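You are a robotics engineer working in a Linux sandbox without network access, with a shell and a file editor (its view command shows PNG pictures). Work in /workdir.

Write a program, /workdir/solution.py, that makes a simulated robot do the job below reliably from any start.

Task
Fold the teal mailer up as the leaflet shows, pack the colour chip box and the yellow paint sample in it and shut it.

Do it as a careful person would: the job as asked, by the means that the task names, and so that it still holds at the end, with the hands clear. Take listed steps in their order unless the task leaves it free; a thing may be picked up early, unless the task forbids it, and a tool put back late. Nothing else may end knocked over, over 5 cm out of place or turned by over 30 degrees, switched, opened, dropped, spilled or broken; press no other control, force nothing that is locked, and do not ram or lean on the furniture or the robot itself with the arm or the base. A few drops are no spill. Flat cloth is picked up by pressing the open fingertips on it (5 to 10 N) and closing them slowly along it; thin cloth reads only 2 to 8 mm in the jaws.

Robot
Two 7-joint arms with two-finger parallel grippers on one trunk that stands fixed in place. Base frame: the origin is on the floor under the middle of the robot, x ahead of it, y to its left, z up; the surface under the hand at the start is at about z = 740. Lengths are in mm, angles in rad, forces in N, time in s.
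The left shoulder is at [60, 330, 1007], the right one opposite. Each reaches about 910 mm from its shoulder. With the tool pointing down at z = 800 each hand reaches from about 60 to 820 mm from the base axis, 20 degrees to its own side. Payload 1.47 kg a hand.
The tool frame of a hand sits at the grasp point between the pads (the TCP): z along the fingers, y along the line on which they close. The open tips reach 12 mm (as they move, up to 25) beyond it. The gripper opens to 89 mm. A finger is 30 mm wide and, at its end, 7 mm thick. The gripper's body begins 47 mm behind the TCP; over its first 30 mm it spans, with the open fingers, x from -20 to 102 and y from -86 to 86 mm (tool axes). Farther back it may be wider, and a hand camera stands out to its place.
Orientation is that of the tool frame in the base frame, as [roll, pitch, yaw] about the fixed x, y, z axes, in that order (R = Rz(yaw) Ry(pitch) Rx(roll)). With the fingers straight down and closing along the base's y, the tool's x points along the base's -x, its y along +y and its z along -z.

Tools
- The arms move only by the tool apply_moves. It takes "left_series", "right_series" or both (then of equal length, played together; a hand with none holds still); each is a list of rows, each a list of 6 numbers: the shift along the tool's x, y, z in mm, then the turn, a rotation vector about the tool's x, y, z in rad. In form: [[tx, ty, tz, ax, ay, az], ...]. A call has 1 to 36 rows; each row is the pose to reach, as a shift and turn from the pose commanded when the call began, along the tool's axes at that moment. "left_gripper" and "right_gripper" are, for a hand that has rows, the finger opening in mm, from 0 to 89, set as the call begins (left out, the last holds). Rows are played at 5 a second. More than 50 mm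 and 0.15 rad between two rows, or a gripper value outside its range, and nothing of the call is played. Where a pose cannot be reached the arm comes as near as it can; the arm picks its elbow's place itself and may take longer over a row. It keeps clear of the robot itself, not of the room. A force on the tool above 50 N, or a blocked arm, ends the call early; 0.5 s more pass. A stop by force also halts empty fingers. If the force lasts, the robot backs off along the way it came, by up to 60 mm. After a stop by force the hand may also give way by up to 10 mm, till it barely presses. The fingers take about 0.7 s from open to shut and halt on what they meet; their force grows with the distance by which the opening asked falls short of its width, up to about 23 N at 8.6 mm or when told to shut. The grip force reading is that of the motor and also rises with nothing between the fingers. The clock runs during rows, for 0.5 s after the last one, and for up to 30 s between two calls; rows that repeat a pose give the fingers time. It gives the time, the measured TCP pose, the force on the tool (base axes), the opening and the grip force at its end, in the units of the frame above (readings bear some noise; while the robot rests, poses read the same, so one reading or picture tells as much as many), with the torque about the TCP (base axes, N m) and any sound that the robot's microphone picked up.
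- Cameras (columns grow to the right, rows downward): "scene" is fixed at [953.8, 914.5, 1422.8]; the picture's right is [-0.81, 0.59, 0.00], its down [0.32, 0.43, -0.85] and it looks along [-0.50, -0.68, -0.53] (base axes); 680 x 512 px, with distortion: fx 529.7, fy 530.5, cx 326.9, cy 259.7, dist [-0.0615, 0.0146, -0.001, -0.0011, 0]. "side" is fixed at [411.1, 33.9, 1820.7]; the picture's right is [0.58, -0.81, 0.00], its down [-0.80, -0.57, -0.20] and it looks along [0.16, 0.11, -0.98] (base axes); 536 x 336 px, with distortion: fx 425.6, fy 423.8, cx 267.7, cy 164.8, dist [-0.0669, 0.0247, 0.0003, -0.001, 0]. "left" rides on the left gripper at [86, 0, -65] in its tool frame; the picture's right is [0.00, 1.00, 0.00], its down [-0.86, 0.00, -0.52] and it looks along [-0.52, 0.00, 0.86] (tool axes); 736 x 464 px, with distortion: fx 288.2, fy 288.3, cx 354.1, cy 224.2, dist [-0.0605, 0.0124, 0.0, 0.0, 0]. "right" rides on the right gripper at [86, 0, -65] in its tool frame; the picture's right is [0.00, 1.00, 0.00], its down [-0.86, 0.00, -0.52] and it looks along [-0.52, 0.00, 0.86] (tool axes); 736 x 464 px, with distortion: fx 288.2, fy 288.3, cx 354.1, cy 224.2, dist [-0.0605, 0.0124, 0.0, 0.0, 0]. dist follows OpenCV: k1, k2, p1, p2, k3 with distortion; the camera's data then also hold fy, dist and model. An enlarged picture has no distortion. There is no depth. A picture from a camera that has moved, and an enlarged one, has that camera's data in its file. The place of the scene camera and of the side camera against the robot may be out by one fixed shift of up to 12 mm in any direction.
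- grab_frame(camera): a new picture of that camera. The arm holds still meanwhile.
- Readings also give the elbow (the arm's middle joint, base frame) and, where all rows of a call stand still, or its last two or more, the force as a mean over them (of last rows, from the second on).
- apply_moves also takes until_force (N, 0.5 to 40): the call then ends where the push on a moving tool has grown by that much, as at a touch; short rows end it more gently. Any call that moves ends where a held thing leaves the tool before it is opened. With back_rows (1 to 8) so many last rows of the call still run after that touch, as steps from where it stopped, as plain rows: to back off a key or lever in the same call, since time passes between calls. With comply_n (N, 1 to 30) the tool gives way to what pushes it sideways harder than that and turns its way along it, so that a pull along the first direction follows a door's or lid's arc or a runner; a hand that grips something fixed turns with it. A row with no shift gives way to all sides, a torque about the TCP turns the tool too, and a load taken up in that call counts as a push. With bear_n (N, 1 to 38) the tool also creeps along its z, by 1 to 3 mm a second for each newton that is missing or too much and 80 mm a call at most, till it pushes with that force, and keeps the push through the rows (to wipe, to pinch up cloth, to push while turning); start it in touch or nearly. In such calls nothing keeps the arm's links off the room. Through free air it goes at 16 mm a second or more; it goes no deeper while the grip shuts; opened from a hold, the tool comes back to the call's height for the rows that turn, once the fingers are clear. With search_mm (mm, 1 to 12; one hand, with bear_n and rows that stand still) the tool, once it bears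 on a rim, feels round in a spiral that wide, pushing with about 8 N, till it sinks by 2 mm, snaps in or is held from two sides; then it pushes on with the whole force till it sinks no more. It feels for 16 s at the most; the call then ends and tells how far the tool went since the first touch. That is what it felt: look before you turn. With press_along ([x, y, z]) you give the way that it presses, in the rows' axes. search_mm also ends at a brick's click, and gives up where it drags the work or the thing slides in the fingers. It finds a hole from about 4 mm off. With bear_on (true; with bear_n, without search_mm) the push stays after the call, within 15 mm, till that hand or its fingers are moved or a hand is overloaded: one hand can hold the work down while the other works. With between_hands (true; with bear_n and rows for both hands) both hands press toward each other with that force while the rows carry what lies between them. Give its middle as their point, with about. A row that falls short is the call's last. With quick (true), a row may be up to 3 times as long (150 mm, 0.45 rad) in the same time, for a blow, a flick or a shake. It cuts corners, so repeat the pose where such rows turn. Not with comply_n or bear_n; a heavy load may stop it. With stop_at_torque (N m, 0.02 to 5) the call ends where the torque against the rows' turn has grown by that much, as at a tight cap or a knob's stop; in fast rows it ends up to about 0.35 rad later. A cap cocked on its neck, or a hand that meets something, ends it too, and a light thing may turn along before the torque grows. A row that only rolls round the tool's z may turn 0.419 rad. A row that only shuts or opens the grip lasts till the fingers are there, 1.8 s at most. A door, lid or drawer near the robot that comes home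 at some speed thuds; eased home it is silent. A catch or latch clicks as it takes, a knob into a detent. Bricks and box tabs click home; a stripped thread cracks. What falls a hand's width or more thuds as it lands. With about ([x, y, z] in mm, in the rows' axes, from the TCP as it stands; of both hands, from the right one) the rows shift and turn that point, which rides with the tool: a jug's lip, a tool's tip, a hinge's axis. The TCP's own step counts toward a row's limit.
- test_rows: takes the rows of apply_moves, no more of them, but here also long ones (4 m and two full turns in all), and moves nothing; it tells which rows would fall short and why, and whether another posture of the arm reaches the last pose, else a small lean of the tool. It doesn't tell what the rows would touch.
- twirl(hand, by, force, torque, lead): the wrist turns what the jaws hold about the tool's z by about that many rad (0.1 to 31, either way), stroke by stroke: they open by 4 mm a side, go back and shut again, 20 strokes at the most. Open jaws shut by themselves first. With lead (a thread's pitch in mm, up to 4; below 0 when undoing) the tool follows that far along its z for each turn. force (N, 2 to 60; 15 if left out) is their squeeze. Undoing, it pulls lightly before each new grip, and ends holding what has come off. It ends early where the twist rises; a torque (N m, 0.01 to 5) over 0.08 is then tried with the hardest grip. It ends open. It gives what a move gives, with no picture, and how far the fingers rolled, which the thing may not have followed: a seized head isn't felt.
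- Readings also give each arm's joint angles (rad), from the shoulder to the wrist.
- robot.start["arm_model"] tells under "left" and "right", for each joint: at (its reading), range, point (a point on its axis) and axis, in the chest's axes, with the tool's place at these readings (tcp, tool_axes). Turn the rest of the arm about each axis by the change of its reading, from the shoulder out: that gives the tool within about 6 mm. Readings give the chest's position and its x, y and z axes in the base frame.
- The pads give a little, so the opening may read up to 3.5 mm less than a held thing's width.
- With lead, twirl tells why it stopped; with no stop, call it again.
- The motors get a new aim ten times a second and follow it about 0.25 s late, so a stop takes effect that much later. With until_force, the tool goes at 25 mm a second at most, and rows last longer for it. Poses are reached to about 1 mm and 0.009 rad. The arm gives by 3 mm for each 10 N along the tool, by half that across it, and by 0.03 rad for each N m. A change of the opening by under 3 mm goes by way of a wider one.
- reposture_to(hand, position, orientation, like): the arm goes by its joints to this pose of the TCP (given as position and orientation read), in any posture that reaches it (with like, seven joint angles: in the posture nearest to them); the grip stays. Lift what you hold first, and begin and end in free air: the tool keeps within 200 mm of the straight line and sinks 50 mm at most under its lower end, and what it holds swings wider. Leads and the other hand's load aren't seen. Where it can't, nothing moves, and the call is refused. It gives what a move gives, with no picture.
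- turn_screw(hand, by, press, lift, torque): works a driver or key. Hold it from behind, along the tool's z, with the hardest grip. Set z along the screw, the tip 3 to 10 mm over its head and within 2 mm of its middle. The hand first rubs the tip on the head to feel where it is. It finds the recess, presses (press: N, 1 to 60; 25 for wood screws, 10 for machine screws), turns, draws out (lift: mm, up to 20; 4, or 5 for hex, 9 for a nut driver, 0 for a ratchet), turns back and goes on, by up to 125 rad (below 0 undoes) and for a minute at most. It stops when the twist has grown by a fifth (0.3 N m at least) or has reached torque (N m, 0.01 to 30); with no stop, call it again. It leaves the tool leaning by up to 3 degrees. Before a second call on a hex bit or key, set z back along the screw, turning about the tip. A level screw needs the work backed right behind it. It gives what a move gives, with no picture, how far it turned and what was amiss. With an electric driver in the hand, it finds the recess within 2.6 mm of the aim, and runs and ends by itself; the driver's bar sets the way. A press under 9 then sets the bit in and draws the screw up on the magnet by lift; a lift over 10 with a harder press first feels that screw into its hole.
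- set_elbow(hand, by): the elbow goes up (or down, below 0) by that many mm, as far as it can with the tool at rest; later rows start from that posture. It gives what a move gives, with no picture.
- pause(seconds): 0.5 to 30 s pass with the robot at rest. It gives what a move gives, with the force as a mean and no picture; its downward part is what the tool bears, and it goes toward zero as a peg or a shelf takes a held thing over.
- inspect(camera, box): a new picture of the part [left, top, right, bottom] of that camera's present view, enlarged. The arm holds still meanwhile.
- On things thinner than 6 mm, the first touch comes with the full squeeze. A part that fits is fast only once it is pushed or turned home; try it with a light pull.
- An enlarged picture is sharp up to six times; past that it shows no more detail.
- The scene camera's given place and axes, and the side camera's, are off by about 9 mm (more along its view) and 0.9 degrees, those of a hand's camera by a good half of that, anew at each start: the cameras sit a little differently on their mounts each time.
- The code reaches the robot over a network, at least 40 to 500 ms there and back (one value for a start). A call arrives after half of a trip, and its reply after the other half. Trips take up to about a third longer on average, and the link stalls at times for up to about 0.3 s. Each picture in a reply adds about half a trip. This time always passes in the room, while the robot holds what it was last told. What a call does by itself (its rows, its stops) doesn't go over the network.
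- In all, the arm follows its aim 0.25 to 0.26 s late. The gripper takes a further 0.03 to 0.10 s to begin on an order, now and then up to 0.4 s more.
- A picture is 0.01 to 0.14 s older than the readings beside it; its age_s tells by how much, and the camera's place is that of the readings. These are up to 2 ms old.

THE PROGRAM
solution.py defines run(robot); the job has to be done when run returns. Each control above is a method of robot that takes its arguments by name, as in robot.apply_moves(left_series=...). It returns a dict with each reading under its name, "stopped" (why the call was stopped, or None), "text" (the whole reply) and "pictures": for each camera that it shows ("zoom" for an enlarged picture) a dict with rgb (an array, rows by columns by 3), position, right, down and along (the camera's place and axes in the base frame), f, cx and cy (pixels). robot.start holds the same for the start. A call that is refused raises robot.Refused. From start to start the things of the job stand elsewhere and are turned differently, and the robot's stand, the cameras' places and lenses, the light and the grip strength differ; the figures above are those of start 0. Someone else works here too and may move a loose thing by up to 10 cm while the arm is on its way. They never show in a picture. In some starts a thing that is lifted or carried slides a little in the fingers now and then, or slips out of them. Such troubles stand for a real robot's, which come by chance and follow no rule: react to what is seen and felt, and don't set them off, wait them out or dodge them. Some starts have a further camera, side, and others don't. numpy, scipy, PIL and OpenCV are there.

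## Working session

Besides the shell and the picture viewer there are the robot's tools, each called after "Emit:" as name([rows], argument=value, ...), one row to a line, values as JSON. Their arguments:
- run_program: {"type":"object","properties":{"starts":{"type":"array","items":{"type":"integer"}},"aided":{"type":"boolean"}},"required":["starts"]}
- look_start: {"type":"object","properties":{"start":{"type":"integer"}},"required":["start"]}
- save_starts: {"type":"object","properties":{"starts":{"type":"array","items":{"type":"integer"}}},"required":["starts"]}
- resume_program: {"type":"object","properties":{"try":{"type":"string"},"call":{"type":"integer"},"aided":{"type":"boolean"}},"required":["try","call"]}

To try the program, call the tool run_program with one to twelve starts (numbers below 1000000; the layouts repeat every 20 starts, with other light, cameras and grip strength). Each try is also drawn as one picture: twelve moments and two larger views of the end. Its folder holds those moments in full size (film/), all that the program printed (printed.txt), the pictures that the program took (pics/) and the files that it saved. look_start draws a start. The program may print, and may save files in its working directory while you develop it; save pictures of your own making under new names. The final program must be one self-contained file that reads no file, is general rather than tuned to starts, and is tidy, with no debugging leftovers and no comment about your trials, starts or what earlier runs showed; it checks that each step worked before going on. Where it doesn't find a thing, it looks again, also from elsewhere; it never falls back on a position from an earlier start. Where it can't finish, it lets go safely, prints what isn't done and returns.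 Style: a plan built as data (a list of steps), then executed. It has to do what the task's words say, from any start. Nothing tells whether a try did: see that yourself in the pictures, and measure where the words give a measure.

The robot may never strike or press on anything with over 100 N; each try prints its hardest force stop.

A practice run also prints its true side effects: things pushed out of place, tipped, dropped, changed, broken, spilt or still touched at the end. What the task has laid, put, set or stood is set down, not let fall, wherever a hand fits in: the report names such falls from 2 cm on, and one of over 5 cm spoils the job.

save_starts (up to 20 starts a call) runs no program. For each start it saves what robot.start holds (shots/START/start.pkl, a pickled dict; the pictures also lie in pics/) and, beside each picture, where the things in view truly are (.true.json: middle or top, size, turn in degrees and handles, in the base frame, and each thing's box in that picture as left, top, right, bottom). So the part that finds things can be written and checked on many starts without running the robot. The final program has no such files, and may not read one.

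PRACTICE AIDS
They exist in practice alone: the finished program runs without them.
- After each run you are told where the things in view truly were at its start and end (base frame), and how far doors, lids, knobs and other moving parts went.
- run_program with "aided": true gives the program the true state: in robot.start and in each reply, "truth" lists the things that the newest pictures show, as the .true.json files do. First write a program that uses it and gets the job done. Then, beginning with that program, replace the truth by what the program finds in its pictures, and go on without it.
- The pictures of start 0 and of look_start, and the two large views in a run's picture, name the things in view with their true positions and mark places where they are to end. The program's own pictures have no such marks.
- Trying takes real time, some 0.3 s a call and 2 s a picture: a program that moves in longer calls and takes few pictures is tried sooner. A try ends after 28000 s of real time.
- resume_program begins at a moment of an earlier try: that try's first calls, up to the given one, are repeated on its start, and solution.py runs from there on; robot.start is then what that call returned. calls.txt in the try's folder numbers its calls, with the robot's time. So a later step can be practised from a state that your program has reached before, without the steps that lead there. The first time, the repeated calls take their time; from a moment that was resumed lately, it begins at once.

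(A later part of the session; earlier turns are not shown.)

Emit:
run_program(starts=[11,6,7,8,10,13], aided=true)

```text
start 11: the program ran to its end; ended at 705 s after 435 calls; force stops 0; side effects: none; picture: runs/056_start11/film.png
truly, at the start (base frame, mm): teal mailer middle [648.0, -73.0, 741.0], turned 144.0 degrees; colour chip box middle [758.0, -391.0, 748.0], turned -139.0 degrees; teal mailer inside top [646.0, -76.0, 743.0], turned 144.0 degrees; yellow paint sample middle [636.0, 243.0, 750.0], turned -141.0 degrees; teal mailer right inner wall middle [504.0, 31.0, 741.0], turned to -0.0 degrees (shut 90.0, open 0.0); teal mailer right wall top middle [530.0, 12.0, 741.0], turned to -0.0 degrees (shut 90.0, open 0.0); teal mailer right front ear middle [611.0, 52.0, 741.0], turned to -0.0 degrees (shut 90.0, open 0.0); teal mailer right outer wall middle [556.0, -7.0, 741.0], turned to -0.0 degrees (shut 90.0, open 0.0); teal mailer right back ear middle [519.0, -78.0, 741.0], turned to 0.0 degrees (shut 90.0, open 0.0); teal mailer front wall middle [695.0, -7.0, 741.0], turned to 0.0 degrees (shut 90.0, open 0.0); teal mailer right lid wing middle [479.0, -149.0, 741.0], turned to 0.0 degrees (shut 90.0, open 0.0); teal mailer back wall middle [601.0, -139.0, 741.0], turned to -0.0 degrees (shut 90.0, open 0.0); teal mailer lid middle [555.0, -203.0, 741.0], turned to -0.0 degrees (shut 90.0, open 0.0); teal mailer left front ear middle [778.0, -67.0, 741.0], turned to -0.0 degrees (shut 90.0, open 0.0); teal mailer left outer wall middle [740.0, -138.0, 741.0], turned to -0.0 degrees (shut 90.0, open 0.0); teal mailer left back ear middle [685.0, -197.0, 741.0], turned to 0.0 degrees (shut 90.0, open 0.0)
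truly, at the end (base frame, mm): teal mailer middle [539.0, 35.0, 741.0], turned 88.0 degrees; teal mailer left wall top middle [536.0, -46.0, 800.0], turned to 91.3 degrees (shut 90.0, open 0.0); teal mailer right wall top middle [541.0, 115.0, 801.0], turned to 89.7 degrees (shut 90.0, open 0.0); teal mailer left front ear middle [568.0, -47.0, 772.0], turned to 89.4 degrees (shut 90.0, open 0.0); teal mailer left outer wall middle [536.0, -49.0, 771.0], turned to 89.5 degrees (shut 90.0, open 0.0); teal mailer left lid wing middle [536.0, -37.0, 777.0], turned to 89.9 degrees (shut 90.0, open 0.0); teal mailer left inner wall middle [537.0, -42.0, 772.0], turned to 88.0 degrees (shut 90.0, open 0.0); teal mailer right outer wall middle [542.0, 118.0, 771.0], turned to 89.5 degrees (shut 90.0, open 0.0); teal mailer right front ear middle [573.0, 114.0, 772.0], turned to 89.4 degrees (shut 90.0, open 0.0); teal mailer right lid wing middle [540.0, 107.0, 777.0], turned to 89.8 degrees (shut 90.0, open 0.0); teal mailer right inner wall middle [541.0, 111.0, 772.0], turned to 89.6 degrees (shut 90.0, open 0.0); teal mailer lid middle [539.0, 35.0, 798.0], turned to 91.3 degrees (shut 90.0, open 0.0); teal mailer tuck flap middle [588.0, 33.0, 770.0], turned to 88.1 degrees (shut 90.0, open 0.0); teal mailer front wall middle [593.0, 33.0, 771.0], turned to 84.0 degrees (shut 90.0, open 0.0); teal mailer back wall middle [488.0, 36.0, 771.0], turned to 91.3 degrees (shut 90.0, open 0.0); mailer leaflet middle [951.0, -37.0, 873.0], turned -83.0 degrees
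truly, parts that move: teal mailer right inner wall turns from 90 (shut) to 0 (open) degrees: -0 at the start, -0 to 109.1 on the way, 89.6 at the end; teal mailer right wall top turns from 90 (shut) to 0 (open) degrees: -0 at the start, -0 to 92.5 on the way, 89.7 at the end; teal mailer right front ear turns from 90 (shut) to 0 (open) degrees: -0 at the start, -15.1 to 156.7 on the way, 89.4 at the end; teal mailer right outer wall turns from 90 (shut) to 0 (open) degrees: -0 at the start, -0 to 90.4 on the way, 89.5 at the end; teal mailer right back ear turns from 90 (shut) to 0 (open) degrees: 0 at the start, -41.5 to 158.4 on the way, 89.5 at the end; teal mailer front wall turns from 90 (shut) to 0 (open) degrees: 0 at the start, 0 to 143.9 on the way, 84 at the end; teal mailer right lid wing turns from 90 (shut) to 0 (open) degrees: 0 at the start, 0 to 172 on the way, 89.8 at the end; teal mailer back wall turns from 90 (shut) to 0 (open) degrees: -0 at the start, -0.1 to 153.3 on the way, 91.3 at the end
The mailer is folded, packed and shut.

start 6: the program ran to its end; ended at 425 s after 209 calls; force stops 0; side effects: none; picture: runs/056_start6/film.png
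truly, at the start (base frame, mm): teal mailer middle [549.0, -79.0, 741.0], turned -57.0 degrees; colour chip box middle [704.0, -349.0, 748.0], turned -97.0 degrees; teal mailer inside top [552.0, -77.0, 743.0], turned -57.0 degrees; yellow paint sample middle [648.0, 311.0, 750.0], turned -179.0 degrees; teal mailer left inner wall middle [451.0, 70.0, 741.0], turned to -0.0 degrees (shut 90.0, open 0.0); teal mailer left wall top middle [469.0, 43.0, 741.0], turned to -0.0 degrees (shut 90.0, open 0.0); teal mailer left outer wall middle [487.0, 16.0, 741.0], turned to -0.0 degrees (shut 90.0, open 0.0); teal mailer left back ear middle [559.0, 51.0, 741.0], turned to 0.0 degrees (shut 90.0, open 0.0); teal mailer left front ear middle [426.0, -37.0, 741.0], turned to -0.0 degrees (shut 90.0, open 0.0); teal mailer left lid wing middle [632.0, 88.0, 741.0], turned to 0.0 degrees (shut 90.0, open 0.0); teal mailer back wall middle [617.0, -34.0, 741.0], turned to -0.0 degrees (shut 90.0, open 0.0); teal mailer front wall middle [481.0, -123.0, 741.0], turned to 0.0 degrees (shut 90.0, open 0.0); teal mailer lid middle [683.0, 9.0, 741.0], turned to -0.0 degrees (shut 90.0, open 0.0); teal mailer tuck flap middle [746.0, 51.0, 741.0], turned to -0.0 degrees (shut 90.0, open 0.0); teal mailer right back ear middle [672.0, -121.0, 741.0], turned to 0.0 degrees (shut 90.0, open 0.0); teal mailer right outer wall middle [611.0, -173.0, 741.0], turned to -0.0 degrees (shut 90.0, open 0.0)
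truly, at the end (base frame, mm): teal mailer middle [532.0, 39.0, 741.0], turned 91.0 degrees; colour chip box middle [704.0, -349.0, 748.0], turned -97.0 degrees; teal mailer inside top [528.0, 38.0, 743.0], turned 91.0 degrees; yellow paint sample middle [641.0, 359.0, 750.0], turned 180.0 degrees; teal mailer left lid wing middle [475.0, -56.0, 850.0], turned to -0.0 degrees (shut 90.0, open 0.0); teal mailer right lid wing middle [473.0, 131.0, 850.0], turned to 0.1 degrees (shut 90.0, open 0.0); teal mailer left inner wall middle [534.0, -139.0, 742.0], turned to 0.2 degrees (shut 90.0, open 0.0); teal mailer right inner wall middle [530.0, 216.0, 742.0], turned to 0.0 degrees (shut 90.0, open 0.0); teal mailer right front ear middle [587.0, 142.0, 769.0], turned to -2.1 degrees (shut 90.0, open 0.0); teal mailer left wall top middle [534.0, -107.0, 742.0], turned to -0.3 degrees (shut 90.0, open 0.0); teal mailer right wall top middle [531.0, 184.0, 742.0], turned to 0.1 degrees (shut 90.0, open 0.0); teal mailer left front ear middle [566.0, -39.0, 772.0], turned to 95.1 degrees (shut 90.0, open 0.0); teal mailer left outer wall middle [533.0, -74.0, 742.0], turned to 0.1 degrees (shut 90.0, open 0.0); teal mailer right outer wall middle [531.0, 152.0, 742.0], turned to 0.3 degrees (shut 90.0, open 0.0); teal mailer left back ear middle [467.0, -60.0, 769.0], turned to -37.1 degrees (shut 90.0, open 0.0); teal mailer right back ear middle [465.0, 136.0, 769.0], turned to -36.6 degrees (shut 90.0, open 0.0)
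truly, parts that move: teal mailer left inner wall turns from 90 (shut) to 0 (open) degrees: -0 at the start, -0 to 1 on the way, 0.2 at the end; teal mailer left wall top turns from 90 (shut) to 0 (open) degrees: -0 at the start, -0.9 to -0 on the way, -0.3 at the end; teal mailer left outer wall turns from 90 (shut) to 0 (open) degrees: -0 at the start, -0.1 to 0.4 on the way, 0.1 at the end; teal mailer left back ear turns from 90 (shut) to 0 (open) degrees: 0 at the start, -76.3 to 0.2 on the way, -37.1 at the end; teal mailer left front ear turns from 90 (shut) to 0 (open) degrees: -0 at the start, -15.5 to 164.6 on the way, 95.1 at the end; teal mailer left lid wing turns from 90 (shut) to 0 (open) degrees: 0 at the start, 0 to 0.1 on the way, -0 at the end; teal mailer back wall turns from 90 (shut) to 0 (open) degrees: -0 at the start, -0.1 to 162.4 on the way, 86.7 at the end; teal mailer front wall turns from 90 (shut) to 0 (open) degrees: 0 at the start, 0 to 144 on the way, 83 at the end
Not done: fold in the right ears; fold in the left ears; roll in the left side wall; roll in the right side wall; pack the yellow paint sample; make room beside it; pack the colour chip box; fold the lid's left wing; fold the lid's right wing; fold the tuck flap; shut the lid.

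start 7: the program ran to its end; ended at 949 s after 571 calls; force stops 0; side effects: none; picture: runs/056_start7/film.png
truly, at the start (base frame, mm): teal mailer middle [592.0, 101.0, 741.0], turned -172.0 degrees; colour chip box middle [547.0, -385.0, 748.0], turned 72.0 degrees; teal mailer inside top [593.0, 97.0, 743.0], turned -172.0 degrees; yellow paint sample middle [476.0, 315.0, 750.0], turned 146.0 degrees; teal mailer right lid wing middle [523.0, -71.0, 741.0], turned to 0.0 degrees (shut 90.0, open 0.0); teal mailer front wall middle [580.0, 181.0, 741.0], turned to 0.0 degrees (shut 90.0, open 0.0); teal mailer left front ear middle [682.0, 195.0, 741.0], turned to -0.0 degrees (shut 90.0, open 0.0); teal mailer right back ear middle [502.0, 8.0, 741.0], turned to 0.0 degrees (shut 90.0, open 0.0); teal mailer right front ear middle [479.0, 165.0, 741.0], turned to -0.0 degrees (shut 90.0, open 0.0); teal mailer tuck flap middle [626.0, -132.0, 741.0], turned to -0.0 degrees (shut 90.0, open 0.0); teal mailer lid middle [615.0, -57.0, 741.0], turned to -0.0 degrees (shut 90.0, open 0.0); teal mailer right inner wall middle [416.0, 75.0, 741.0], turned to -0.0 degrees (shut 90.0, open 0.0); teal mailer right wall top middle [448.0, 80.0, 741.0], turned to -0.0 degrees (shut 90.0, open 0.0); teal mailer left outer wall middle [704.0, 118.0, 741.0], turned to -0.0 degrees (shut 90.0, open 0.0); teal mailer back wall middle [604.0, 21.0, 741.0], turned to -0.0 degrees (shut 90.0, open 0.0); teal mailer right outer wall middle [480.0, 85.0, 741.0], turned to -0.0 degrees (shut 90.0, open 0.0)
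truly, at the end (base frame, mm): teal mailer middle [528.0, 35.0, 741.0], turned 90.0 degrees; colour chip box middle [523.0, 11.0, 751.0], turned 0.0 degrees; teal mailer inside top [524.0, 35.0, 743.0], turned 90.0 degrees; yellow paint sample middle [516.0, 79.0, 753.0], turned -175.0 degrees; teal mailer left lid wing middle [531.0, -37.0, 812.0], turned to 88.8 degrees (shut 90.0, open 0.0); teal mailer left wall top middle [528.0, -45.0, 801.0], turned to 90.0 degrees (shut 90.0, open 0.0); teal mailer right lid wing middle [531.0, 108.0, 812.0], turned to 88.1 degrees (shut 90.0, open 0.0); teal mailer right wall top middle [528.0, 115.0, 801.0], turned to 89.9 degrees (shut 90.0, open 0.0); teal mailer left outer wall middle [528.0, -48.0, 771.0], turned to 89.5 degrees (shut 90.0, open 0.0); teal mailer left inner wall middle [528.0, -41.0, 772.0], turned to 89.3 degrees (shut 90.0, open 0.0); teal mailer right outer wall middle [528.0, 119.0, 771.0], turned to 89.5 degrees (shut 90.0, open 0.0); teal mailer right inner wall middle [528.0, 112.0, 772.0], turned to 89.4 degrees (shut 90.0, open 0.0); teal mailer tuck flap middle [584.0, 35.0, 853.0], turned to 47.1 degrees (shut 90.0, open 0.0); teal mailer lid middle [518.0, 35.0, 830.0], turned to 53.1 degrees (shut 90.0, open 0.0); teal mailer front wall middle [579.0, 35.0, 771.0], turned to 91.3 degrees (shut 90.0, open 0.0); teal mailer back wall middle [477.0, 35.0, 771.0], turned to 91.3 degrees (shut 90.0, open 0.0)
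truly, parts that move: teal mailer right lid wing turns from 90 (shut) to 0 (open) degrees: 0 at the start, 0 to 168.1 on the way, 88.1 at the end; teal mailer front wall turns from 90 (shut) to 0 (open) degrees: 0 at the start, 0 to 144.3 on the way, 91.3 at the end; teal mailer left front ear turns from 90 (shut) to 0 (open) degrees: -0 at the start, -16.4 to 165.7 on the way, 89.5 at the end; teal mailer right back ear turns from 90 (shut) to 0 (open) degrees: 0 at the start, -42.6 to 162.7 on the way, 89.5 at the end; teal mailer right front ear turns from 90 (shut) to 0 (open) degrees: -0 at the start, -16.4 to 162.6 on the way, 89.5 at the end; teal mailer tuck flap turns from 90 (shut) to 0 (open) degrees: -0 at the start, -0.1 to 104.7 on the way, 47.1 at the end; teal mailer lid turns from 90 (shut) to 0 (open) degrees: -0 at the start, -34.5 to 86.3 on the way, 53.1 at the end; teal mailer right inner wall turns from 90 (shut) to 0 (open) degrees: -0 at the start, -0 to 110 on the way, 89.4 at the end
Not done: shut the lid.

start 8: the program ran to its end; ended at 683 s after 407 calls; force stops 0; side effects: none; picture: runs/056_start8/film.png
truly, at the start (base frame, mm): teal mailer middle [506.0, 145.0, 741.0], turned -39.0 degrees; colour chip box middle [638.0, -181.0, 748.0], turned -128.0 degrees; teal mailer inside top [509.0, 148.0, 743.0], turned -39.0 degrees; yellow paint sample middle [486.0, 456.0, 750.0], turned -142.0 degrees; teal mailer right front ear middle [536.0, 19.0, 741.0], turned to -0.0 degrees (shut 90.0, open 0.0); teal mailer front wall middle [456.0, 82.0, 741.0], turned to 0.0 degrees (shut 90.0, open 0.0); teal mailer left lid wing middle [534.0, 329.0, 741.0], turned to 0.0 degrees (shut 90.0, open 0.0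); teal mailer left back ear middle [477.0, 271.0, 741.0], turned to 0.0 degrees (shut 90.0, open 0.0); teal mailer right outer wall middle [595.0, 74.0, 741.0], turned to -0.0 degrees (shut 90.0, open 0.0); teal mailer right wall top middle [620.0, 53.0, 741.0], turned to -0.0 degrees (shut 90.0, open 0.0); teal mailer left wall top middle [393.0, 236.0, 741.0], turned to -0.0 degrees (shut 90.0, open 0.0); teal mailer left inner wall middle [368.0, 256.0, 741.0], turned to -0.0 degrees (shut 90.0, open 0.0); teal mailer lid middle [607.0, 270.0, 741.0], turned to -0.0 degrees (shut 90.0, open 0.0); teal mailer left outer wall middle [418.0, 216.0, 741.0], turned to -0.0 degrees (shut 90.0, open 0.0); teal mailer right inner wall middle [645.0, 33.0, 741.0], turned to -0.0 degrees (shut 90.0, open 0.0); teal mailer back wall middle [557.0, 208.0, 741.0], turned to -0.0 degrees (shut 90.0, open 0.0)
truly, at the end (base frame, mm): teal mailer middle [528.0, 42.0, 741.0], turned 86.0 degrees; teal mailer right wall top middle [534.0, 122.0, 800.0], turned to 91.1 degrees (shut 90.0, open 0.0); teal mailer left wall top middle [523.0, -38.0, 800.0], turned to 91.7 degrees (shut 90.0, open 0.0); teal mailer right outer wall middle [535.0, 125.0, 771.0], turned to 89.5 degrees (shut 90.0, open 0.0); teal mailer right front ear middle [566.0, 120.0, 771.0], turned to 89.4 degrees (shut 90.0, open 0.0); teal mailer left front ear middle [554.0, -40.0, 771.0], turned to 89.4 degrees (shut 90.0, open 0.0); teal mailer right lid wing middle [533.0, 114.0, 777.0], turned to 89.0 degrees (shut 90.0, open 0.0); teal mailer right inner wall middle [534.0, 118.0, 772.0], turned to 88.2 degrees (shut 90.0, open 0.0); teal mailer left outer wall middle [522.0, -41.0, 771.0], turned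 to 89.5 degrees (shut 90.0, open 0.0); teal mailer left lid wing middle [522.0, -30.0, 777.0], turned to 89.0 degrees (shut 90.0, open 0.0); teal mailer left inner wall middle [523.0, -34.0, 772.0], turned to 87.6 degrees (shut 90.0, open 0.0); teal mailer lid middle [528.0, 42.0, 798.0], turned to 91.4 degrees (shut 90.0, open 0.0); teal mailer front wall middle [582.0, 38.0, 771.0], turned to 85.3 degrees (shut 90.0, open 0.0); teal mailer tuck flap middle [577.0, 38.0, 770.0], turned to 88.1 degrees (shut 90.0, open 0.0); teal mailer back wall middle [478.0, 46.0, 771.0], turned to 91.3 degrees (shut 90.0, open 0.0); mailer leaflet middle [853.0, 25.0, 873.0], turned -90.0 degrees
truly, parts that move: teal mailer right front ear turns from 90 (shut) to 0 (open) degrees: -0 at the start, -16.5 to 162.6 on the way, 89.4 at the end; teal mailer front wall turns from 90 (shut) to 0 (open) degrees: 0 at the start, 0 to 144.3 on the way, 85.3 at the end; teal mailer left lid wing turns from 90 (shut) to 0 (open) degrees: 0 at the start, 0 to 170.2 on the way, 89 at the end; teal mailer left back ear turns from 90 (shut) to 0 (open) degrees: 0 at the start, -40.1 to 157.2 on the way, 89.5 at the end; teal mailer right outer wall turns from 90 (shut) to 0 (open) degrees: -0 at the start, -0 to 90.4 on the way, 89.5 at the end; teal mailer right wall top turns from 90 (shut) to 0 (open) degrees: -0 at the start, -0 to 97.2 on the way, 91.1 at the end; teal mailer left wall top turns from 90 (shut) to 0 (open) degrees: -0 at the start, -0.8 to 97.5 on the way, 91.7 at the end; teal mailer left inner wall turns from 90 (shut) to 0 (open) degrees: -0 at the start, -0 to 108.7 on the way, 87.6 at the end
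The mailer is folded, packed and shut.

start 10: the program ran to its end; ended at 757 s after 394 calls; force stops 0; side effects: none; picture: runs/056_start10/film.png
truly, at the start (base frame, mm): teal mailer middle [576.0, 161.0, 741.0], turned 129.0 degrees; colour chip box middle [472.0, -129.0, 748.0], turned -125.0 degrees; teal mailer inside top [573.0, 159.0, 743.0], turned 129.0 degrees; yellow paint sample middle [401.0, 401.0, 750.0], turned 20.0 degrees; teal mailer left lid wing middle [511.0, -13.0, 741.0], turned to 0.0 degrees (shut 90.0, open 0.0); teal mailer left back ear middle [579.0, 32.0, 741.0], turned to 0.0 degrees (shut 90.0, open 0.0); teal mailer lid middle [452.0, 60.0, 741.0], turned to -0.0 degrees (shut 90.0, open 0.0); teal mailer back wall middle [513.0, 110.0, 741.0], turned to -0.0 degrees (shut 90.0, open 0.0); teal mailer tuck flap middle [393.0, 12.0, 741.0], turned to -0.0 degrees (shut 90.0, open 0.0); teal mailer right inner wall middle [464.0, 299.0, 741.0], turned to -0.0 degrees (shut 90.0, open 0.0); teal mailer left outer wall middle [647.0, 74.0, 741.0], turned to -0.0 degrees (shut 90.0, open 0.0); teal mailer left wall top middle [668.0, 48.0, 741.0], turned to -0.0 degrees (shut 90.0, open 0.0); teal mailer right wall top middle [484.0, 274.0, 741.0], turned to -0.0 degrees (shut 90.0, open 0.0); teal mailer left inner wall middle [688.0, 23.0, 741.0], turned to -0.0 degrees (shut 90.0, open 0.0); teal mailer right outer wall middle [505.0, 249.0, 741.0], turned to -0.0 degrees (shut 90.0, open 0.0); teal mailer right lid wing middle [392.0, 132.0, 741.0], turned to 0.0 degrees (shut 90.0, open 0.0)
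truly, at the end (base frame, mm): teal mailer middle [526.0, 47.0, 741.0], turned 87.0 degrees; teal mailer right wall top middle [530.0, 127.0, 800.0], turned to 92.4 degrees (shut 90.0, open 0.0); teal mailer left wall top middle [521.0, -33.0, 800.0], turned to 91.5 degrees (shut 90.0, open 0.0); teal mailer right outer wall middle [531.0, 130.0, 771.0], turned to 89.5 degrees (shut 90.0, open 0.0); teal mailer right front ear middle [561.0, 125.0, 771.0], turned to 89.4 degrees (shut 90.0, open 0.0); teal mailer right lid wing middle [529.0, 118.0, 777.0], turned to 91.0 degrees (shut 90.0, open 0.0); teal mailer right inner wall middle [530.0, 123.0, 772.0], turned to 86.9 degrees (shut 90.0, open 0.0); teal mailer left front ear middle [552.0, -35.0, 771.0], turned to 89.4 degrees (shut 90.0, open 0.0); teal mailer left outer wall middle [520.0, -37.0, 771.0], turned to 89.5 degrees (shut 90.0, open 0.0); teal mailer left lid wing middle [520.0, -26.0, 777.0], turned to 89.0 degrees (shut 90.0, open 0.0); teal mailer left inner wall middle [521.0, -30.0, 772.0], turned to 87.8 degrees (shut 90.0, open 0.0); teal mailer lid middle [525.0, 47.0, 798.0], turned to 91.3 degrees (shut 90.0, open 0.0); teal mailer tuck flap middle [574.0, 44.0, 770.0], turned to 88.1 degrees (shut 90.0, open 0.0); teal mailer front wall middle [579.0, 43.0, 771.0], turned to 85.8 degrees (shut 90.0, open 0.0); teal mailer back wall middle [475.0, 50.0, 771.0], turned to 91.3 degrees (shut 90.0, open 0.0); mailer leaflet middle [856.0, 103.0, 873.0], turned -80.0 degrees
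truly, parts that move: teal mailer left lid wing turns from 90 (shut) to 0 (open) degrees: 0 at the start, 0 to 169.5 on the way, 89 at the end; teal mailer left back ear turns from 90 (shut) to 0 (open) degrees: 0 at the start, -52.6 to 155.9 on the way, 89.5 at the end; teal mailer lid turns from 90 (shut) to 0 (open) degrees: -0 at the start, -32.3 to 91.4 on the way, 91.3 at the end; teal mailer back wall turns from 90 (shut) to 0 (open) degrees: -0 at the start, -0 to 156.2 on the way, 91.3 at the end; teal mailer tuck flap turns from 90 (shut) to 0 (open) degrees: -0 at the start, -0.4 to 110.4 on the way, 88.1 at the end; teal mailer right inner wall turns from 90 (shut) to 0 (open) degrees: -0 at the start, -0 to 109.4 on the way, 86.9 at the end; teal mailer left outer wall turns from 90 (shut) to 0 (open) degrees: -0 at the start, -0.4 to 90.4 on the way, 89.5 at the end; teal mailer left wall top turns from 90 (shut) to 0 (open) degrees: -0 at the start, -0.9 to 98.2 on the way, 91.5 at the end
The mailer is folded, packed and shut.

start 13: the program ran to its end; ended at 770 s after 442 calls; force stops 0; side effects: none; picture: runs/056_start13/film.png
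truly, at the start (base frame, mm): teal mailer middle [468.0, 28.0, 741.0], turned -71.0 degrees; colour chip box middle [564.0, -233.0, 748.0], turned 162.0 degrees; teal mailer inside top [472.0, 29.0, 743.0], turned -71.0 degrees; yellow paint sample middle [507.0, 280.0, 750.0], turned 15.0 degrees; teal mailer left inner wall middle [410.0, 196.0, 741.0], turned to -0.0 degrees (shut 90.0, open 0.0); teal mailer right front ear middle [427.0, -95.0, 741.0], turned to -0.0 degrees (shut 90.0, open 0.0); teal mailer left wall top middle [421.0, 166.0, 741.0], turned to -0.0 degrees (shut 90.0, open 0.0); teal mailer left back ear middle [510.0, 151.0, 741.0], turned to 0.0 degrees (shut 90.0, open 0.0); teal mailer right wall top middle [516.0, -110.0, 741.0], turned to -0.0 degrees (shut 90.0, open 0.0); teal mailer right inner wall middle [527.0, -140.0, 741.0], turned to -0.0 degrees (shut 90.0, open 0.0); teal mailer left outer wall middle [431.0, 135.0, 741.0], turned to -0.0 degrees (shut 90.0, open 0.0); teal mailer right outer wall middle [506.0, -79.0, 741.0], turned to -0.0 degrees (shut 90.0, open 0.0); teal mailer left lid wing middle [589.0, 169.0, 741.0], turned to 0.0 degrees (shut 90.0, open 0.0); teal mailer front wall middle [392.0, 1.0, 741.0], turned to 0.0 degrees (shut 90.0, open 0.0); teal mailer left front ear middle [360.0, 98.0, 741.0], turned to -0.0 degrees (shut 90.0, open 0.0); teal mailer right back ear middle [577.0, -43.0, 741.0], turned to 0.0 degrees (shut 90.0, open 0.0)
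truly, at the end (base frame, mm): teal mailer middle [527.0, 36.0, 741.0], turned 92.0 degrees; teal mailer left wall top middle [530.0, -44.0, 801.0], turned to 87.9 degrees (shut 90.0, open 0.0); teal mailer right wall top middle [525.0, 117.0, 801.0], turned to 90.4 degrees (shut 90.0, open 0.0); teal mailer left front ear middle [560.0, -43.0, 771.0], turned to 89.4 degrees (shut 90.0, open 0.0); teal mailer left outer wall middle [530.0, -47.0, 771.0], turned to 89.5 degrees (shut 90.0, open 0.0); teal mailer right front ear middle [555.0, 118.0, 771.0], turned to 89.4 degrees (shut 90.0, open 0.0); teal mailer left lid wing middle [528.0, -36.0, 777.0], turned to 89.0 degrees (shut 90.0, open 0.0); teal mailer left inner wall middle [530.0, -40.0, 772.0], turned to 91.3 degrees (shut 90.0, open 0.0); teal mailer right outer wall middle [524.0, 120.0, 771.0], turned to 89.5 degrees (shut 90.0, open 0.0); teal mailer right lid wing middle [524.0, 109.0, 777.0], turned to 89.0 degrees (shut 90.0, open 0.0); teal mailer right inner wall middle [525.0, 113.0, 772.0], turned to 88.9 degrees (shut 90.0, open 0.0); teal mailer lid middle [527.0, 36.0, 798.0], turned to 91.3 degrees (shut 90.0, open 0.0); teal mailer front wall middle [580.0, 38.0, 771.0], turned to 87.0 degrees (shut 90.0, open 0.0); teal mailer tuck flap middle [576.0, 38.0, 770.0], turned to 88.1 degrees (shut 90.0, open 0.0); teal mailer back wall middle [476.0, 35.0, 771.0], turned to 91.3 degrees (shut 90.0, open 0.0); mailer leaflet middle [862.0, 110.0, 873.0], turned -89.0 degrees
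truly, parts that move: teal mailer left inner wall turns from 90 (shut) to 0 (open) degrees: -0 at the start, -0 to 109.9 on the way, 91.3 at the end; teal mailer right front ear turns from 90 (shut) to 0 (open) degrees: -0 at the start, -15.9 to 164.7 on the way, 89.4 at the end; teal mailer left wall top turns from 90 (shut) to 0 (open) degrees: -0 at the start, -0.9 to 97.5 on the way, 87.9 at the end; teal mailer left back ear turns from 90 (shut) to 0 (open) degrees: 0 at the start, -40.6 to 165 on the way, 89.5 at the end; teal mailer right wall top turns from 90 (shut) to 0 (open) degrees: -0 at the start, -0 to 96.4 on the way, 90.4 at the end; teal mailer right inner wall turns from 90 (shut) to 0 (open) degrees: -0 at the start, -0 to 108.5 on the way, 88.9 at the end; teal mailer left outer wall turns from 90 (shut) to 0 (open) degrees: -0 at the start, -0.1 to 90.4 on the way, 89.5 at the end; teal mailer right outer wall turns from 90 (shut) to 0 (open) degrees: -0 at the start, -0 to 90.4 on the way, 89.5 at the end
The mailer is folded, packed and shut.
```

```bash
cd /workdir; cat dev/l.sh; grep -E "^==|true M|Trying|^   !" runs/056_start6/log.txt | cut -c1-230
```

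```text
#!/bin/bash
# l.sh RUN [from to]  : show log
d=/workdir/runs/$1; [ -d $d ] || d=$(ls -d /workdir/runs/$1* | tail -1)
if [ -z "$2" ]; then grep -E '^(==|   true|   !|   \?|   m |Try|Giv|Not|The)' $d/log.txt | sed 's/\.0\b//g; s/, /,/g' | cut -c1-210
else awk -v a=$2 -v b=$3 '{ if ($1 ~ /^[0-9]+$/) n=$1; if (n>=a && n<=b) print }' $d/log.txt | sed 's/\.0\b//g; s/, /,/g' | cut -c1-180; fi
== find the mailer and the goods call 14 t=20 cpu=8 E-371 clicks 0 M(547.2,-77.0,-56.4)  | (644.2,305.2,-0.7) (704.9,-347.1,83.4)
   true M(549.0,-79.0,-56.8)  | (648.0,311.0,-179.0) (704.0,-349.0,-97.0)
== move the goods out of the way call 35 t=56 cpu=10 E-371 clicks 0 M(547.4,-77.6,-56.4)  | (636.4,353.5,-4.7) (704.9,-347.1,83.4)
   true M(549.0,-79.0,-56.8)  | (641.0,359.0,180.0) (704.0,-349.0,-97.0)
== fold up the front wall call 86 t=152 cpu=13 E-380 clicks 0 M(538.9,40.1,90.4) FW=83 Lfe=-4 | (636.4,353.4,-4.7) (704.9,-347.1,83.4)
   true M(541.0,39.0,90.0) FW=83 | (641.0,359.0,180.0) (704.0,-349.0,-97.0)
   ! 112 stopped in row 3 (right hand): the held thing left the tool; the commanded pose is now the measured one
== fold up the back wall call 121 t=222 cpu=17 E-370 clicks 0 M(538.6,38.8,89.5) FW=82 BW=93 Lbe=-38 Rbe=-35 | (636.4,352.1,2.3) (704.9,-347.1,83.4)
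   true M(540.0,37.0,89.3) Rbe=-37 BW=94 FW=66 Lbe=-37 | (641.0,359.0,180.0) (704.0,-349.0,-97.0)
== fold in the right ears call 144 t=274 cpu=21 E-383 clicks 0 M(535.6,40.4,90.0) FW=84 BW=88 Lfe=-4 Lbe=-37 Rfe=81 Rbe=-16 | (635.7,352.1,2.1) (704.9,-347.1,83.4)
   true M(538.0,39.0,89.6) Rbe=-37 Rfe=86 BW=88 FW=83 Lbe=-37 | (641.0,359.0,180.0) (704.0,-349.0,-97.0)
== fold in the right ears call 165 t=323 cpu=25 E-383 clicks 0 M(534.0,39.9,90.5) FW=83 BW=86 Lbe=-37 Lh2=4 Rfe=84 Rbe=-16 | (636.5,351.8,2.3) (704.9,-347.1,83.4)
   true M(536.0,38.0,90.0) Rbe=-37 Rfe=90 BW=86 FW=83 Lbe=-37 | (641.0,359.0,180.0) (704.0,-349.0,-97.0)
== fold in the right ears call 188 t=373 cpu=28 E-384 clicks 0 M(532.0,40.3,90.6) FW=85 BW=86 Lfe=-4 Lbe=-37 Lh2=4 Rfe=82 Rbe=-15 Rh2=4 | (635.4,352.2,1.8) (704.9,-347.1,83.4)
   true M(534.0,38.0,90.0) Rbe=-37 Rfe=93 BW=86 FW=83 Lbe=-37 | (641.0,359.0,180.0) (704.0,-349.0,-97.0)
== fold in the right ears call 209 t=421 cpu=31 E-384 clicks 0 M(529.8,40.6,91.0) FW=85 BW=86 Lfe=-4 Lbe=-37 Lh2=4 Rfe=85 Rbe=-15 Rh2=4 | (635.5,351.3,1.0) (704.9,-347.1,83.4)
   true M(532.0,39.0,90.7) Rbe=-37 Rfe=95 BW=87 FW=83 Lbe=-37 | (641.0,359.0,180.0) (704.0,-349.0,-97.0)
```

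```bash
cd /workdir && grep -E "^==|true M|Trying|^   !" runs/056_start7/log.txt | cut -c1-260
```

```text
== find the mailer and the goods call 15 t=22 cpu=8 E-392 clicks 0 M(589.8,101.4,-171.8)  | (479.4,317.6,-34.0) (544.9,-386.2,70.6)
   true M(592.0,101.0,-171.5)  | (476.0,315.0,146.0) (547.0,-385.0,72.0)
== move the goods out of the way call 35 t=54 cpu=10 E-369 clicks 0 M(590.0,101.4,-171.9)  | (543.2,436.0,-0.6) (545.5,-386.1,72.8)
   true M(592.0,101.0,-171.5)  | (541.0,436.0,-180.0) (547.0,-385.0,72.0)
== fold up the front wall call 84 t=132 cpu=14 E-338 clicks 0 M(538.7,40.8,89.6) FW=83 | (543.2,436.2,-0.6) (544.7,-386.6,70.6)
   true M(541.0,40.0,90.0) FW=82 | (541.0,436.0,-180.0) (547.0,-385.0,72.0)
   ! 109 stopped in row 3 (right hand): the held thing left the tool; the commanded pose is now the measured one
== fold up the back wall call 118 t=195 cpu=16 E-318 clicks 0 M(536.6,37.7,89.1) FW=78 BW=87 Lbe=-18 Rfe=-5 Rbe=-18 | (543.2,435.9,-0.9) (545.3,-386.2,70.6)
   true M(540.0,39.0,89.3) FW=76 Lbe=-18 BW=86 Rbe=-18 | (541.0,436.0,-180.0) (547.0,-385.0,72.0)
== fold in the right ears call 141 t=242 cpu=21 E-320 clicks 0 M(531.9,38.9,89.3) FW=83 BW=73 Lfe=-5 Lbe=-18 Rfe=84 Rbe=64 | (542.8,436.1,-1.8) (544.9,-386.1,70.6)
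   true M(534.0,39.0,88.9) FW=82 Rfe=86 Lbe=-18 BW=72 Rbe=64 | (541.0,436.0,-180.0) (547.0,-385.0,72.0)
== fold in the right ears call 168 t=296 cpu=24 E-320 clicks 0 M(530.5,38.5,89.3) FW=83 BW=73 Lfe=-5 Lbe=-18 Rfe=90 Rbe=90 | (543.2,435.7,-0.8) (545.7,-385.8,73.0)
   true M(533.0,39.0,88.9) FW=82 Rfe=89 Lbe=-18 BW=71 Rbe=88 | (541.0,436.0,-180.0) (547.0,-385.0,72.0)
== fold in the left ears call 195 t=350 cpu=27 E-316 clicks 0 M(528.8,37.9,89.4) FW=83 BW=77 Lfe=85 Lbe=85 Rfe=90 Rbe=90 | (543.1,435.5,-0.6) (545.7,-385.8,73.0)
   true M(530.0,38.0,89.3) FW=82 Rfe=89 Lbe=84 Lfe=84 BW=76 Rbe=88 | (541.0,436.0,-180.0) (547.0,-385.0,72.0)
   ! 224 heard: click
== roll in the left side wall call 234 t=415 cpu=32 E-314 clicks 1 M(528.3,37.6,89.2) FW=91 BW=87 Lfe=90 Lbe=90 Lh1=90 Lh2=90 Lh3=90 Rfe=94 Rbe=91 Rh1=5 | (543.2,435.5,-0.8) (546.0,-384.7,73.0)
   true M(530.0,38.0,88.9) FW=90 Rfe=89 Lbe=89 Lfe=89 Lh3=89 Lh2=91 Rh1=6 BW=86 Lh1=90 Rbe=88 | (541.0,436.0,-180.0) (547.0,-385.0,72.0)
   ! 260 heard: click
== roll in the right side wall call 273 t=474 cpu=36 E-336 clicks 2 M(525.3,38.2,88.8) FW=91 BW=87 Lfe=90 Lbe=90 Lh1=90 Lh2=90 Lh3=90 Rfe=90 Rbe=90 Rh1=90 Rh2=90 Rh3=90 | (543.2,436.2,-2.7) (545.0,-382.1,71.8)
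   true M(527.0,39.0,88.9) FW=90 Rfe=89 Lbe=89 Lfe=89 Lh3=89 Lh2=91 Rh1=90 BW=86 Lh1=90 Rbe=89 Rh2=90 Rh3=89 | (541.0,436.0,-180.0) (547.0,-385.0,72.0)
== pack the yellow paint sample call 295 t=506 cpu=39 E-300 clicks 2 M(525.2,38.3,88.8) FW=91 BW=87 Lfe=90 Lbe=90 Lh1=90 Lh2=90 Lh3=90 Rfe=90 Rbe=90 Rh1=90 Rh2=90 Rh3=90 | (511.4,62.2,-0.4) (545.1,-382.0,71.8)
   true M(527.0,39.0,88.9) FW=90 Rfe=89 Lbe=89 Lfe=89 Lh3=89 Lh2=91 Rh1=90 BW=86 Lh1=90 Rbe=89 Rh2=90 Rh3=89 | (516.0,59.0,179.0) (547.0,-385.0,72.0)
== make room beside it call 305 t=522 cpu=40 E-297 clicks 2 M(525.3,38.2,88.8) FW=91 BW=87 Lfe=90 Lbe=90 Lh1=90 Lh2=90 Lh3=90 Rfe=90 Rbe=90 Rh1=90 Rh2=90 Rh3=90 | (511.4,79.4,-2.4) (545.0,-382.1,71.8)
   true M(527.0,39.0,88.9) FW=90 Rfe=89 Lbe=89 Lfe=89 Lh3=89 Lh2=91 Rh1=90 BW=86 Lh1=90 Rbe=89 Rh2=90 Rh3=89 | (516.0,77.0,-178.0) (547.0,-385.0,72.0)
== pack the colour chip box call 330 t=560 cpu=42 E-311 clicks 2 M(525.6,38.3,88.8) FW=91 BW=87 Lfe=90 Lbe=90 Lh1=90 Lh2=90 Lh3=90 Rfe=90 Rbe=90 Rh1=90 Rh2=90 Rh3=90 | (511.3,83.1,-1.9) (520.2,1.3,0.1)
   true M(528.0,39.0,88.9) FW=90 Rfe=89 Lbe=89 Lfe=89 Lh3=89 Lh2=91 Rh1=90 BW=86 Lh1=90 Rbe=89 Rh2=90 Rh3=89 | (517.0,77.0,-178.0) (523.0,17.0,-1.0)
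== fold the lid's left wing call 351 t=594 cpu=46 E-312 clicks 2 M(527.0,36.4,88.8) FW=91 BW=88 Lfe=90 Lbe=90 Lh1=90 Lh2=90 Lh3=90 Lwing=87 Rfe=90 Rbe=90 Rh1=90 Rh2=90 Rh3=90 | (514.6,79.8,-3.8) (521.4,1.0,-1.3)
   true M(529.0,37.0,88.9) Lwing=88 FW=90 Rfe=89 Lbe=89 Lfe=89 Lh3=89 Lh2=90 Rh1=90 BW=86 Lh1=90 Rbe=89 Rh2=90 Rh3=89 | (518.0,75.0,-178.0) (525.0,15.0,-1.0)
== fold the lid's right wing call 371 t=628 cpu=49 E-312 clicks 2 M(530.6,36.3,88.5) FW=94 BW=88 Lfe=90 Lbe=90 Lh1=90 Lh2=90 Lh3=90 Lwing=87 Rfe=90 Rbe=90 Rh1=90 Rh2=90 Rh3=90 Rwing=89 | (519.1,79.6,0.5) (523.1,2.8,-2.9)
   true M(533.0,37.0,88.4) Lwing=88 FW=90 Rfe=89 Lbe=89 Lfe=89 Lh3=89 Lh2=90 Rh1=90 BW=87 Lh1=90 Rwing=90 Rbe=89 Rh2=90 Rh3=89 | (522.0,75.0,-178.0) (528.0,14.0,-2.0)
== fold the tuck flap call 394 t=666 cpu=52 E-304 clicks 2 M(530.1,36.4,88.7) FW=93 BW=89 lid=-13 tuck=52 Lfe=90 Lbe=90 Lh1=90 Lh2=90 Lh3=90 Lwing=87 Rfe=90 Rbe=90 Rh1=90 Rh2=90 Rh3=90 Rwing=90 | (518.6,80.6,0.8) (523.5,0.4,-0.1)
   true M(532.0,37.0,88.9) Lwing=88 FW=89 Rfe=89 Lbe=89 Lfe=89 tuck=53 lid=-10 Lh3=89 Lh2=90 Rh1=90 BW=87 Lh1=90 Rwing=90 Rbe=89 Rh2=90 Rh3=89 | (521.0,75.0,-178.0) (528.0,15.0,-1.0)
   ! 418 stopped in row 4 (left hand): the held thing left the tool; the commanded pose is now the measured one
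   ! 421 stopped in row 4 (left hand): the held thing left the tool; the commanded pose is now the measured one
   ! 424 stopped in row 3 (left hand): the held thing left the tool; the commanded pose is now the measured one
== shut the lid call 440 t=732 cpu=61 E-317 clicks 2 M(516.7,39.7,87.5) FW=88 BW=93 lid=48 tuck=57 Lfe=90 Lbe=90 Lh1=90 Lh2=90 Lh3=90 Lwing=88 Rfe=90 Rbe=90 Rh1=90 Rh2=90 Rh3=90 Rwing=90 | (518.6,80.6,0.8) (511.2,11.2,86.9)
   true M(519.0,40.0,87.8) Lwing=88 FW=87 Rfe=89 Lbe=90 Lfe=89 tuck=53 lid=50 Lh3=89 Lh2=90 Rh1=90 BW=91 Lh1=90 Rwing=89 Rbe=90 Rh2=90 Rh3=89 | (510.0,80.0,-178.0) (515.0,17.0,-2.0)
== shut the lid call 483 t=805 cpu=70 E-566 clicks 2 M(513.1,36.6,87.7) FW=93 BW=92 lid=51 tuck=51 Lfe=90 Lbe=90 Lh1=90 Lh2=90 Lh3=90 Lwing=88 Rfe=90 Rbe=90 Rh1=90 Rh2=90 Rh3=90 Rwing=90 | (518.6,80.6,0.8) (502.5,7.6,87.8)
   true M(515.0,37.0,87.8) Lwing=88 FW=91 Rfe=90 Lbe=90 Lfe=90 tuck=48 lid=53 Lh3=89 Lh2=90 Rh1=90 BW=91 Lh1=90 Rwing=89 Rbe=90 Rh2=90 Rh3=89 | (506.0,79.0,-178.0) (511.0,13.0,-2.0)
   ! 508 stopped in row 4 (left hand): the held thing left the tool; the commanded pose is now the measured one
== shut the lid call 525 t=870 cpu=77 E-400 clicks 2 M(520.6,38.0,89.9) FW=93 BW=93 lid=50 tuck=51 Lfe=90 Lbe=90 Lh1=90 Lh2=90 Lh3=90 Lwing=87 Rfe=90 Rbe=90 Rh1=90 Rh2=90 Rh3=90 Rwing=90 | (518.6,80.6,0.8) (507.8,8.7,-88.6)
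   true M(522.0,39.0,90.0) Lwing=88 FW=91 Rfe=90 Lbe=90 Lfe=90 tuck=48 lid=53 Lh3=89 Lh2=90 Rh1=90 BW=91 Lh1=90 Rwing=89 Rbe=90 Rh2=90 Rh3=89 | (511.0,82.0,-175.0) (518.0,14.0,0.0)
   ! 552 stopped in row 4 (left hand): the held thing left the tool; the commanded pose is now the measured one
== shut the lid call 571 t=941 cpu=85 E-414 clicks 2 M(525.5,34.5,89.8) FW=95 BW=93 lid=50 tuck=50 Lfe=90 Lbe=90 Lh1=90 Lh2=90 Lh3=90 Lwing=87 Rfe=90 Rbe=90 Rh1=90 Rh2=90 Rh3=90 Rwing=89 | (518.6,80.6,0.8) (517.5,5.9,89.6)
   true M(528.0,35.0,90.0) Lwing=88 FW=91 Rfe=90 Lbe=90 Lfe=90 tuck=47 lid=53 Lh3=89 Lh2=90 Rh1=90 BW=91 Lh1=90 Rwing=89 Rbe=90 Rh2=90 Rh3=89 | (516.0,79.0,-175.0) (523.0,11.0,0.0)
```

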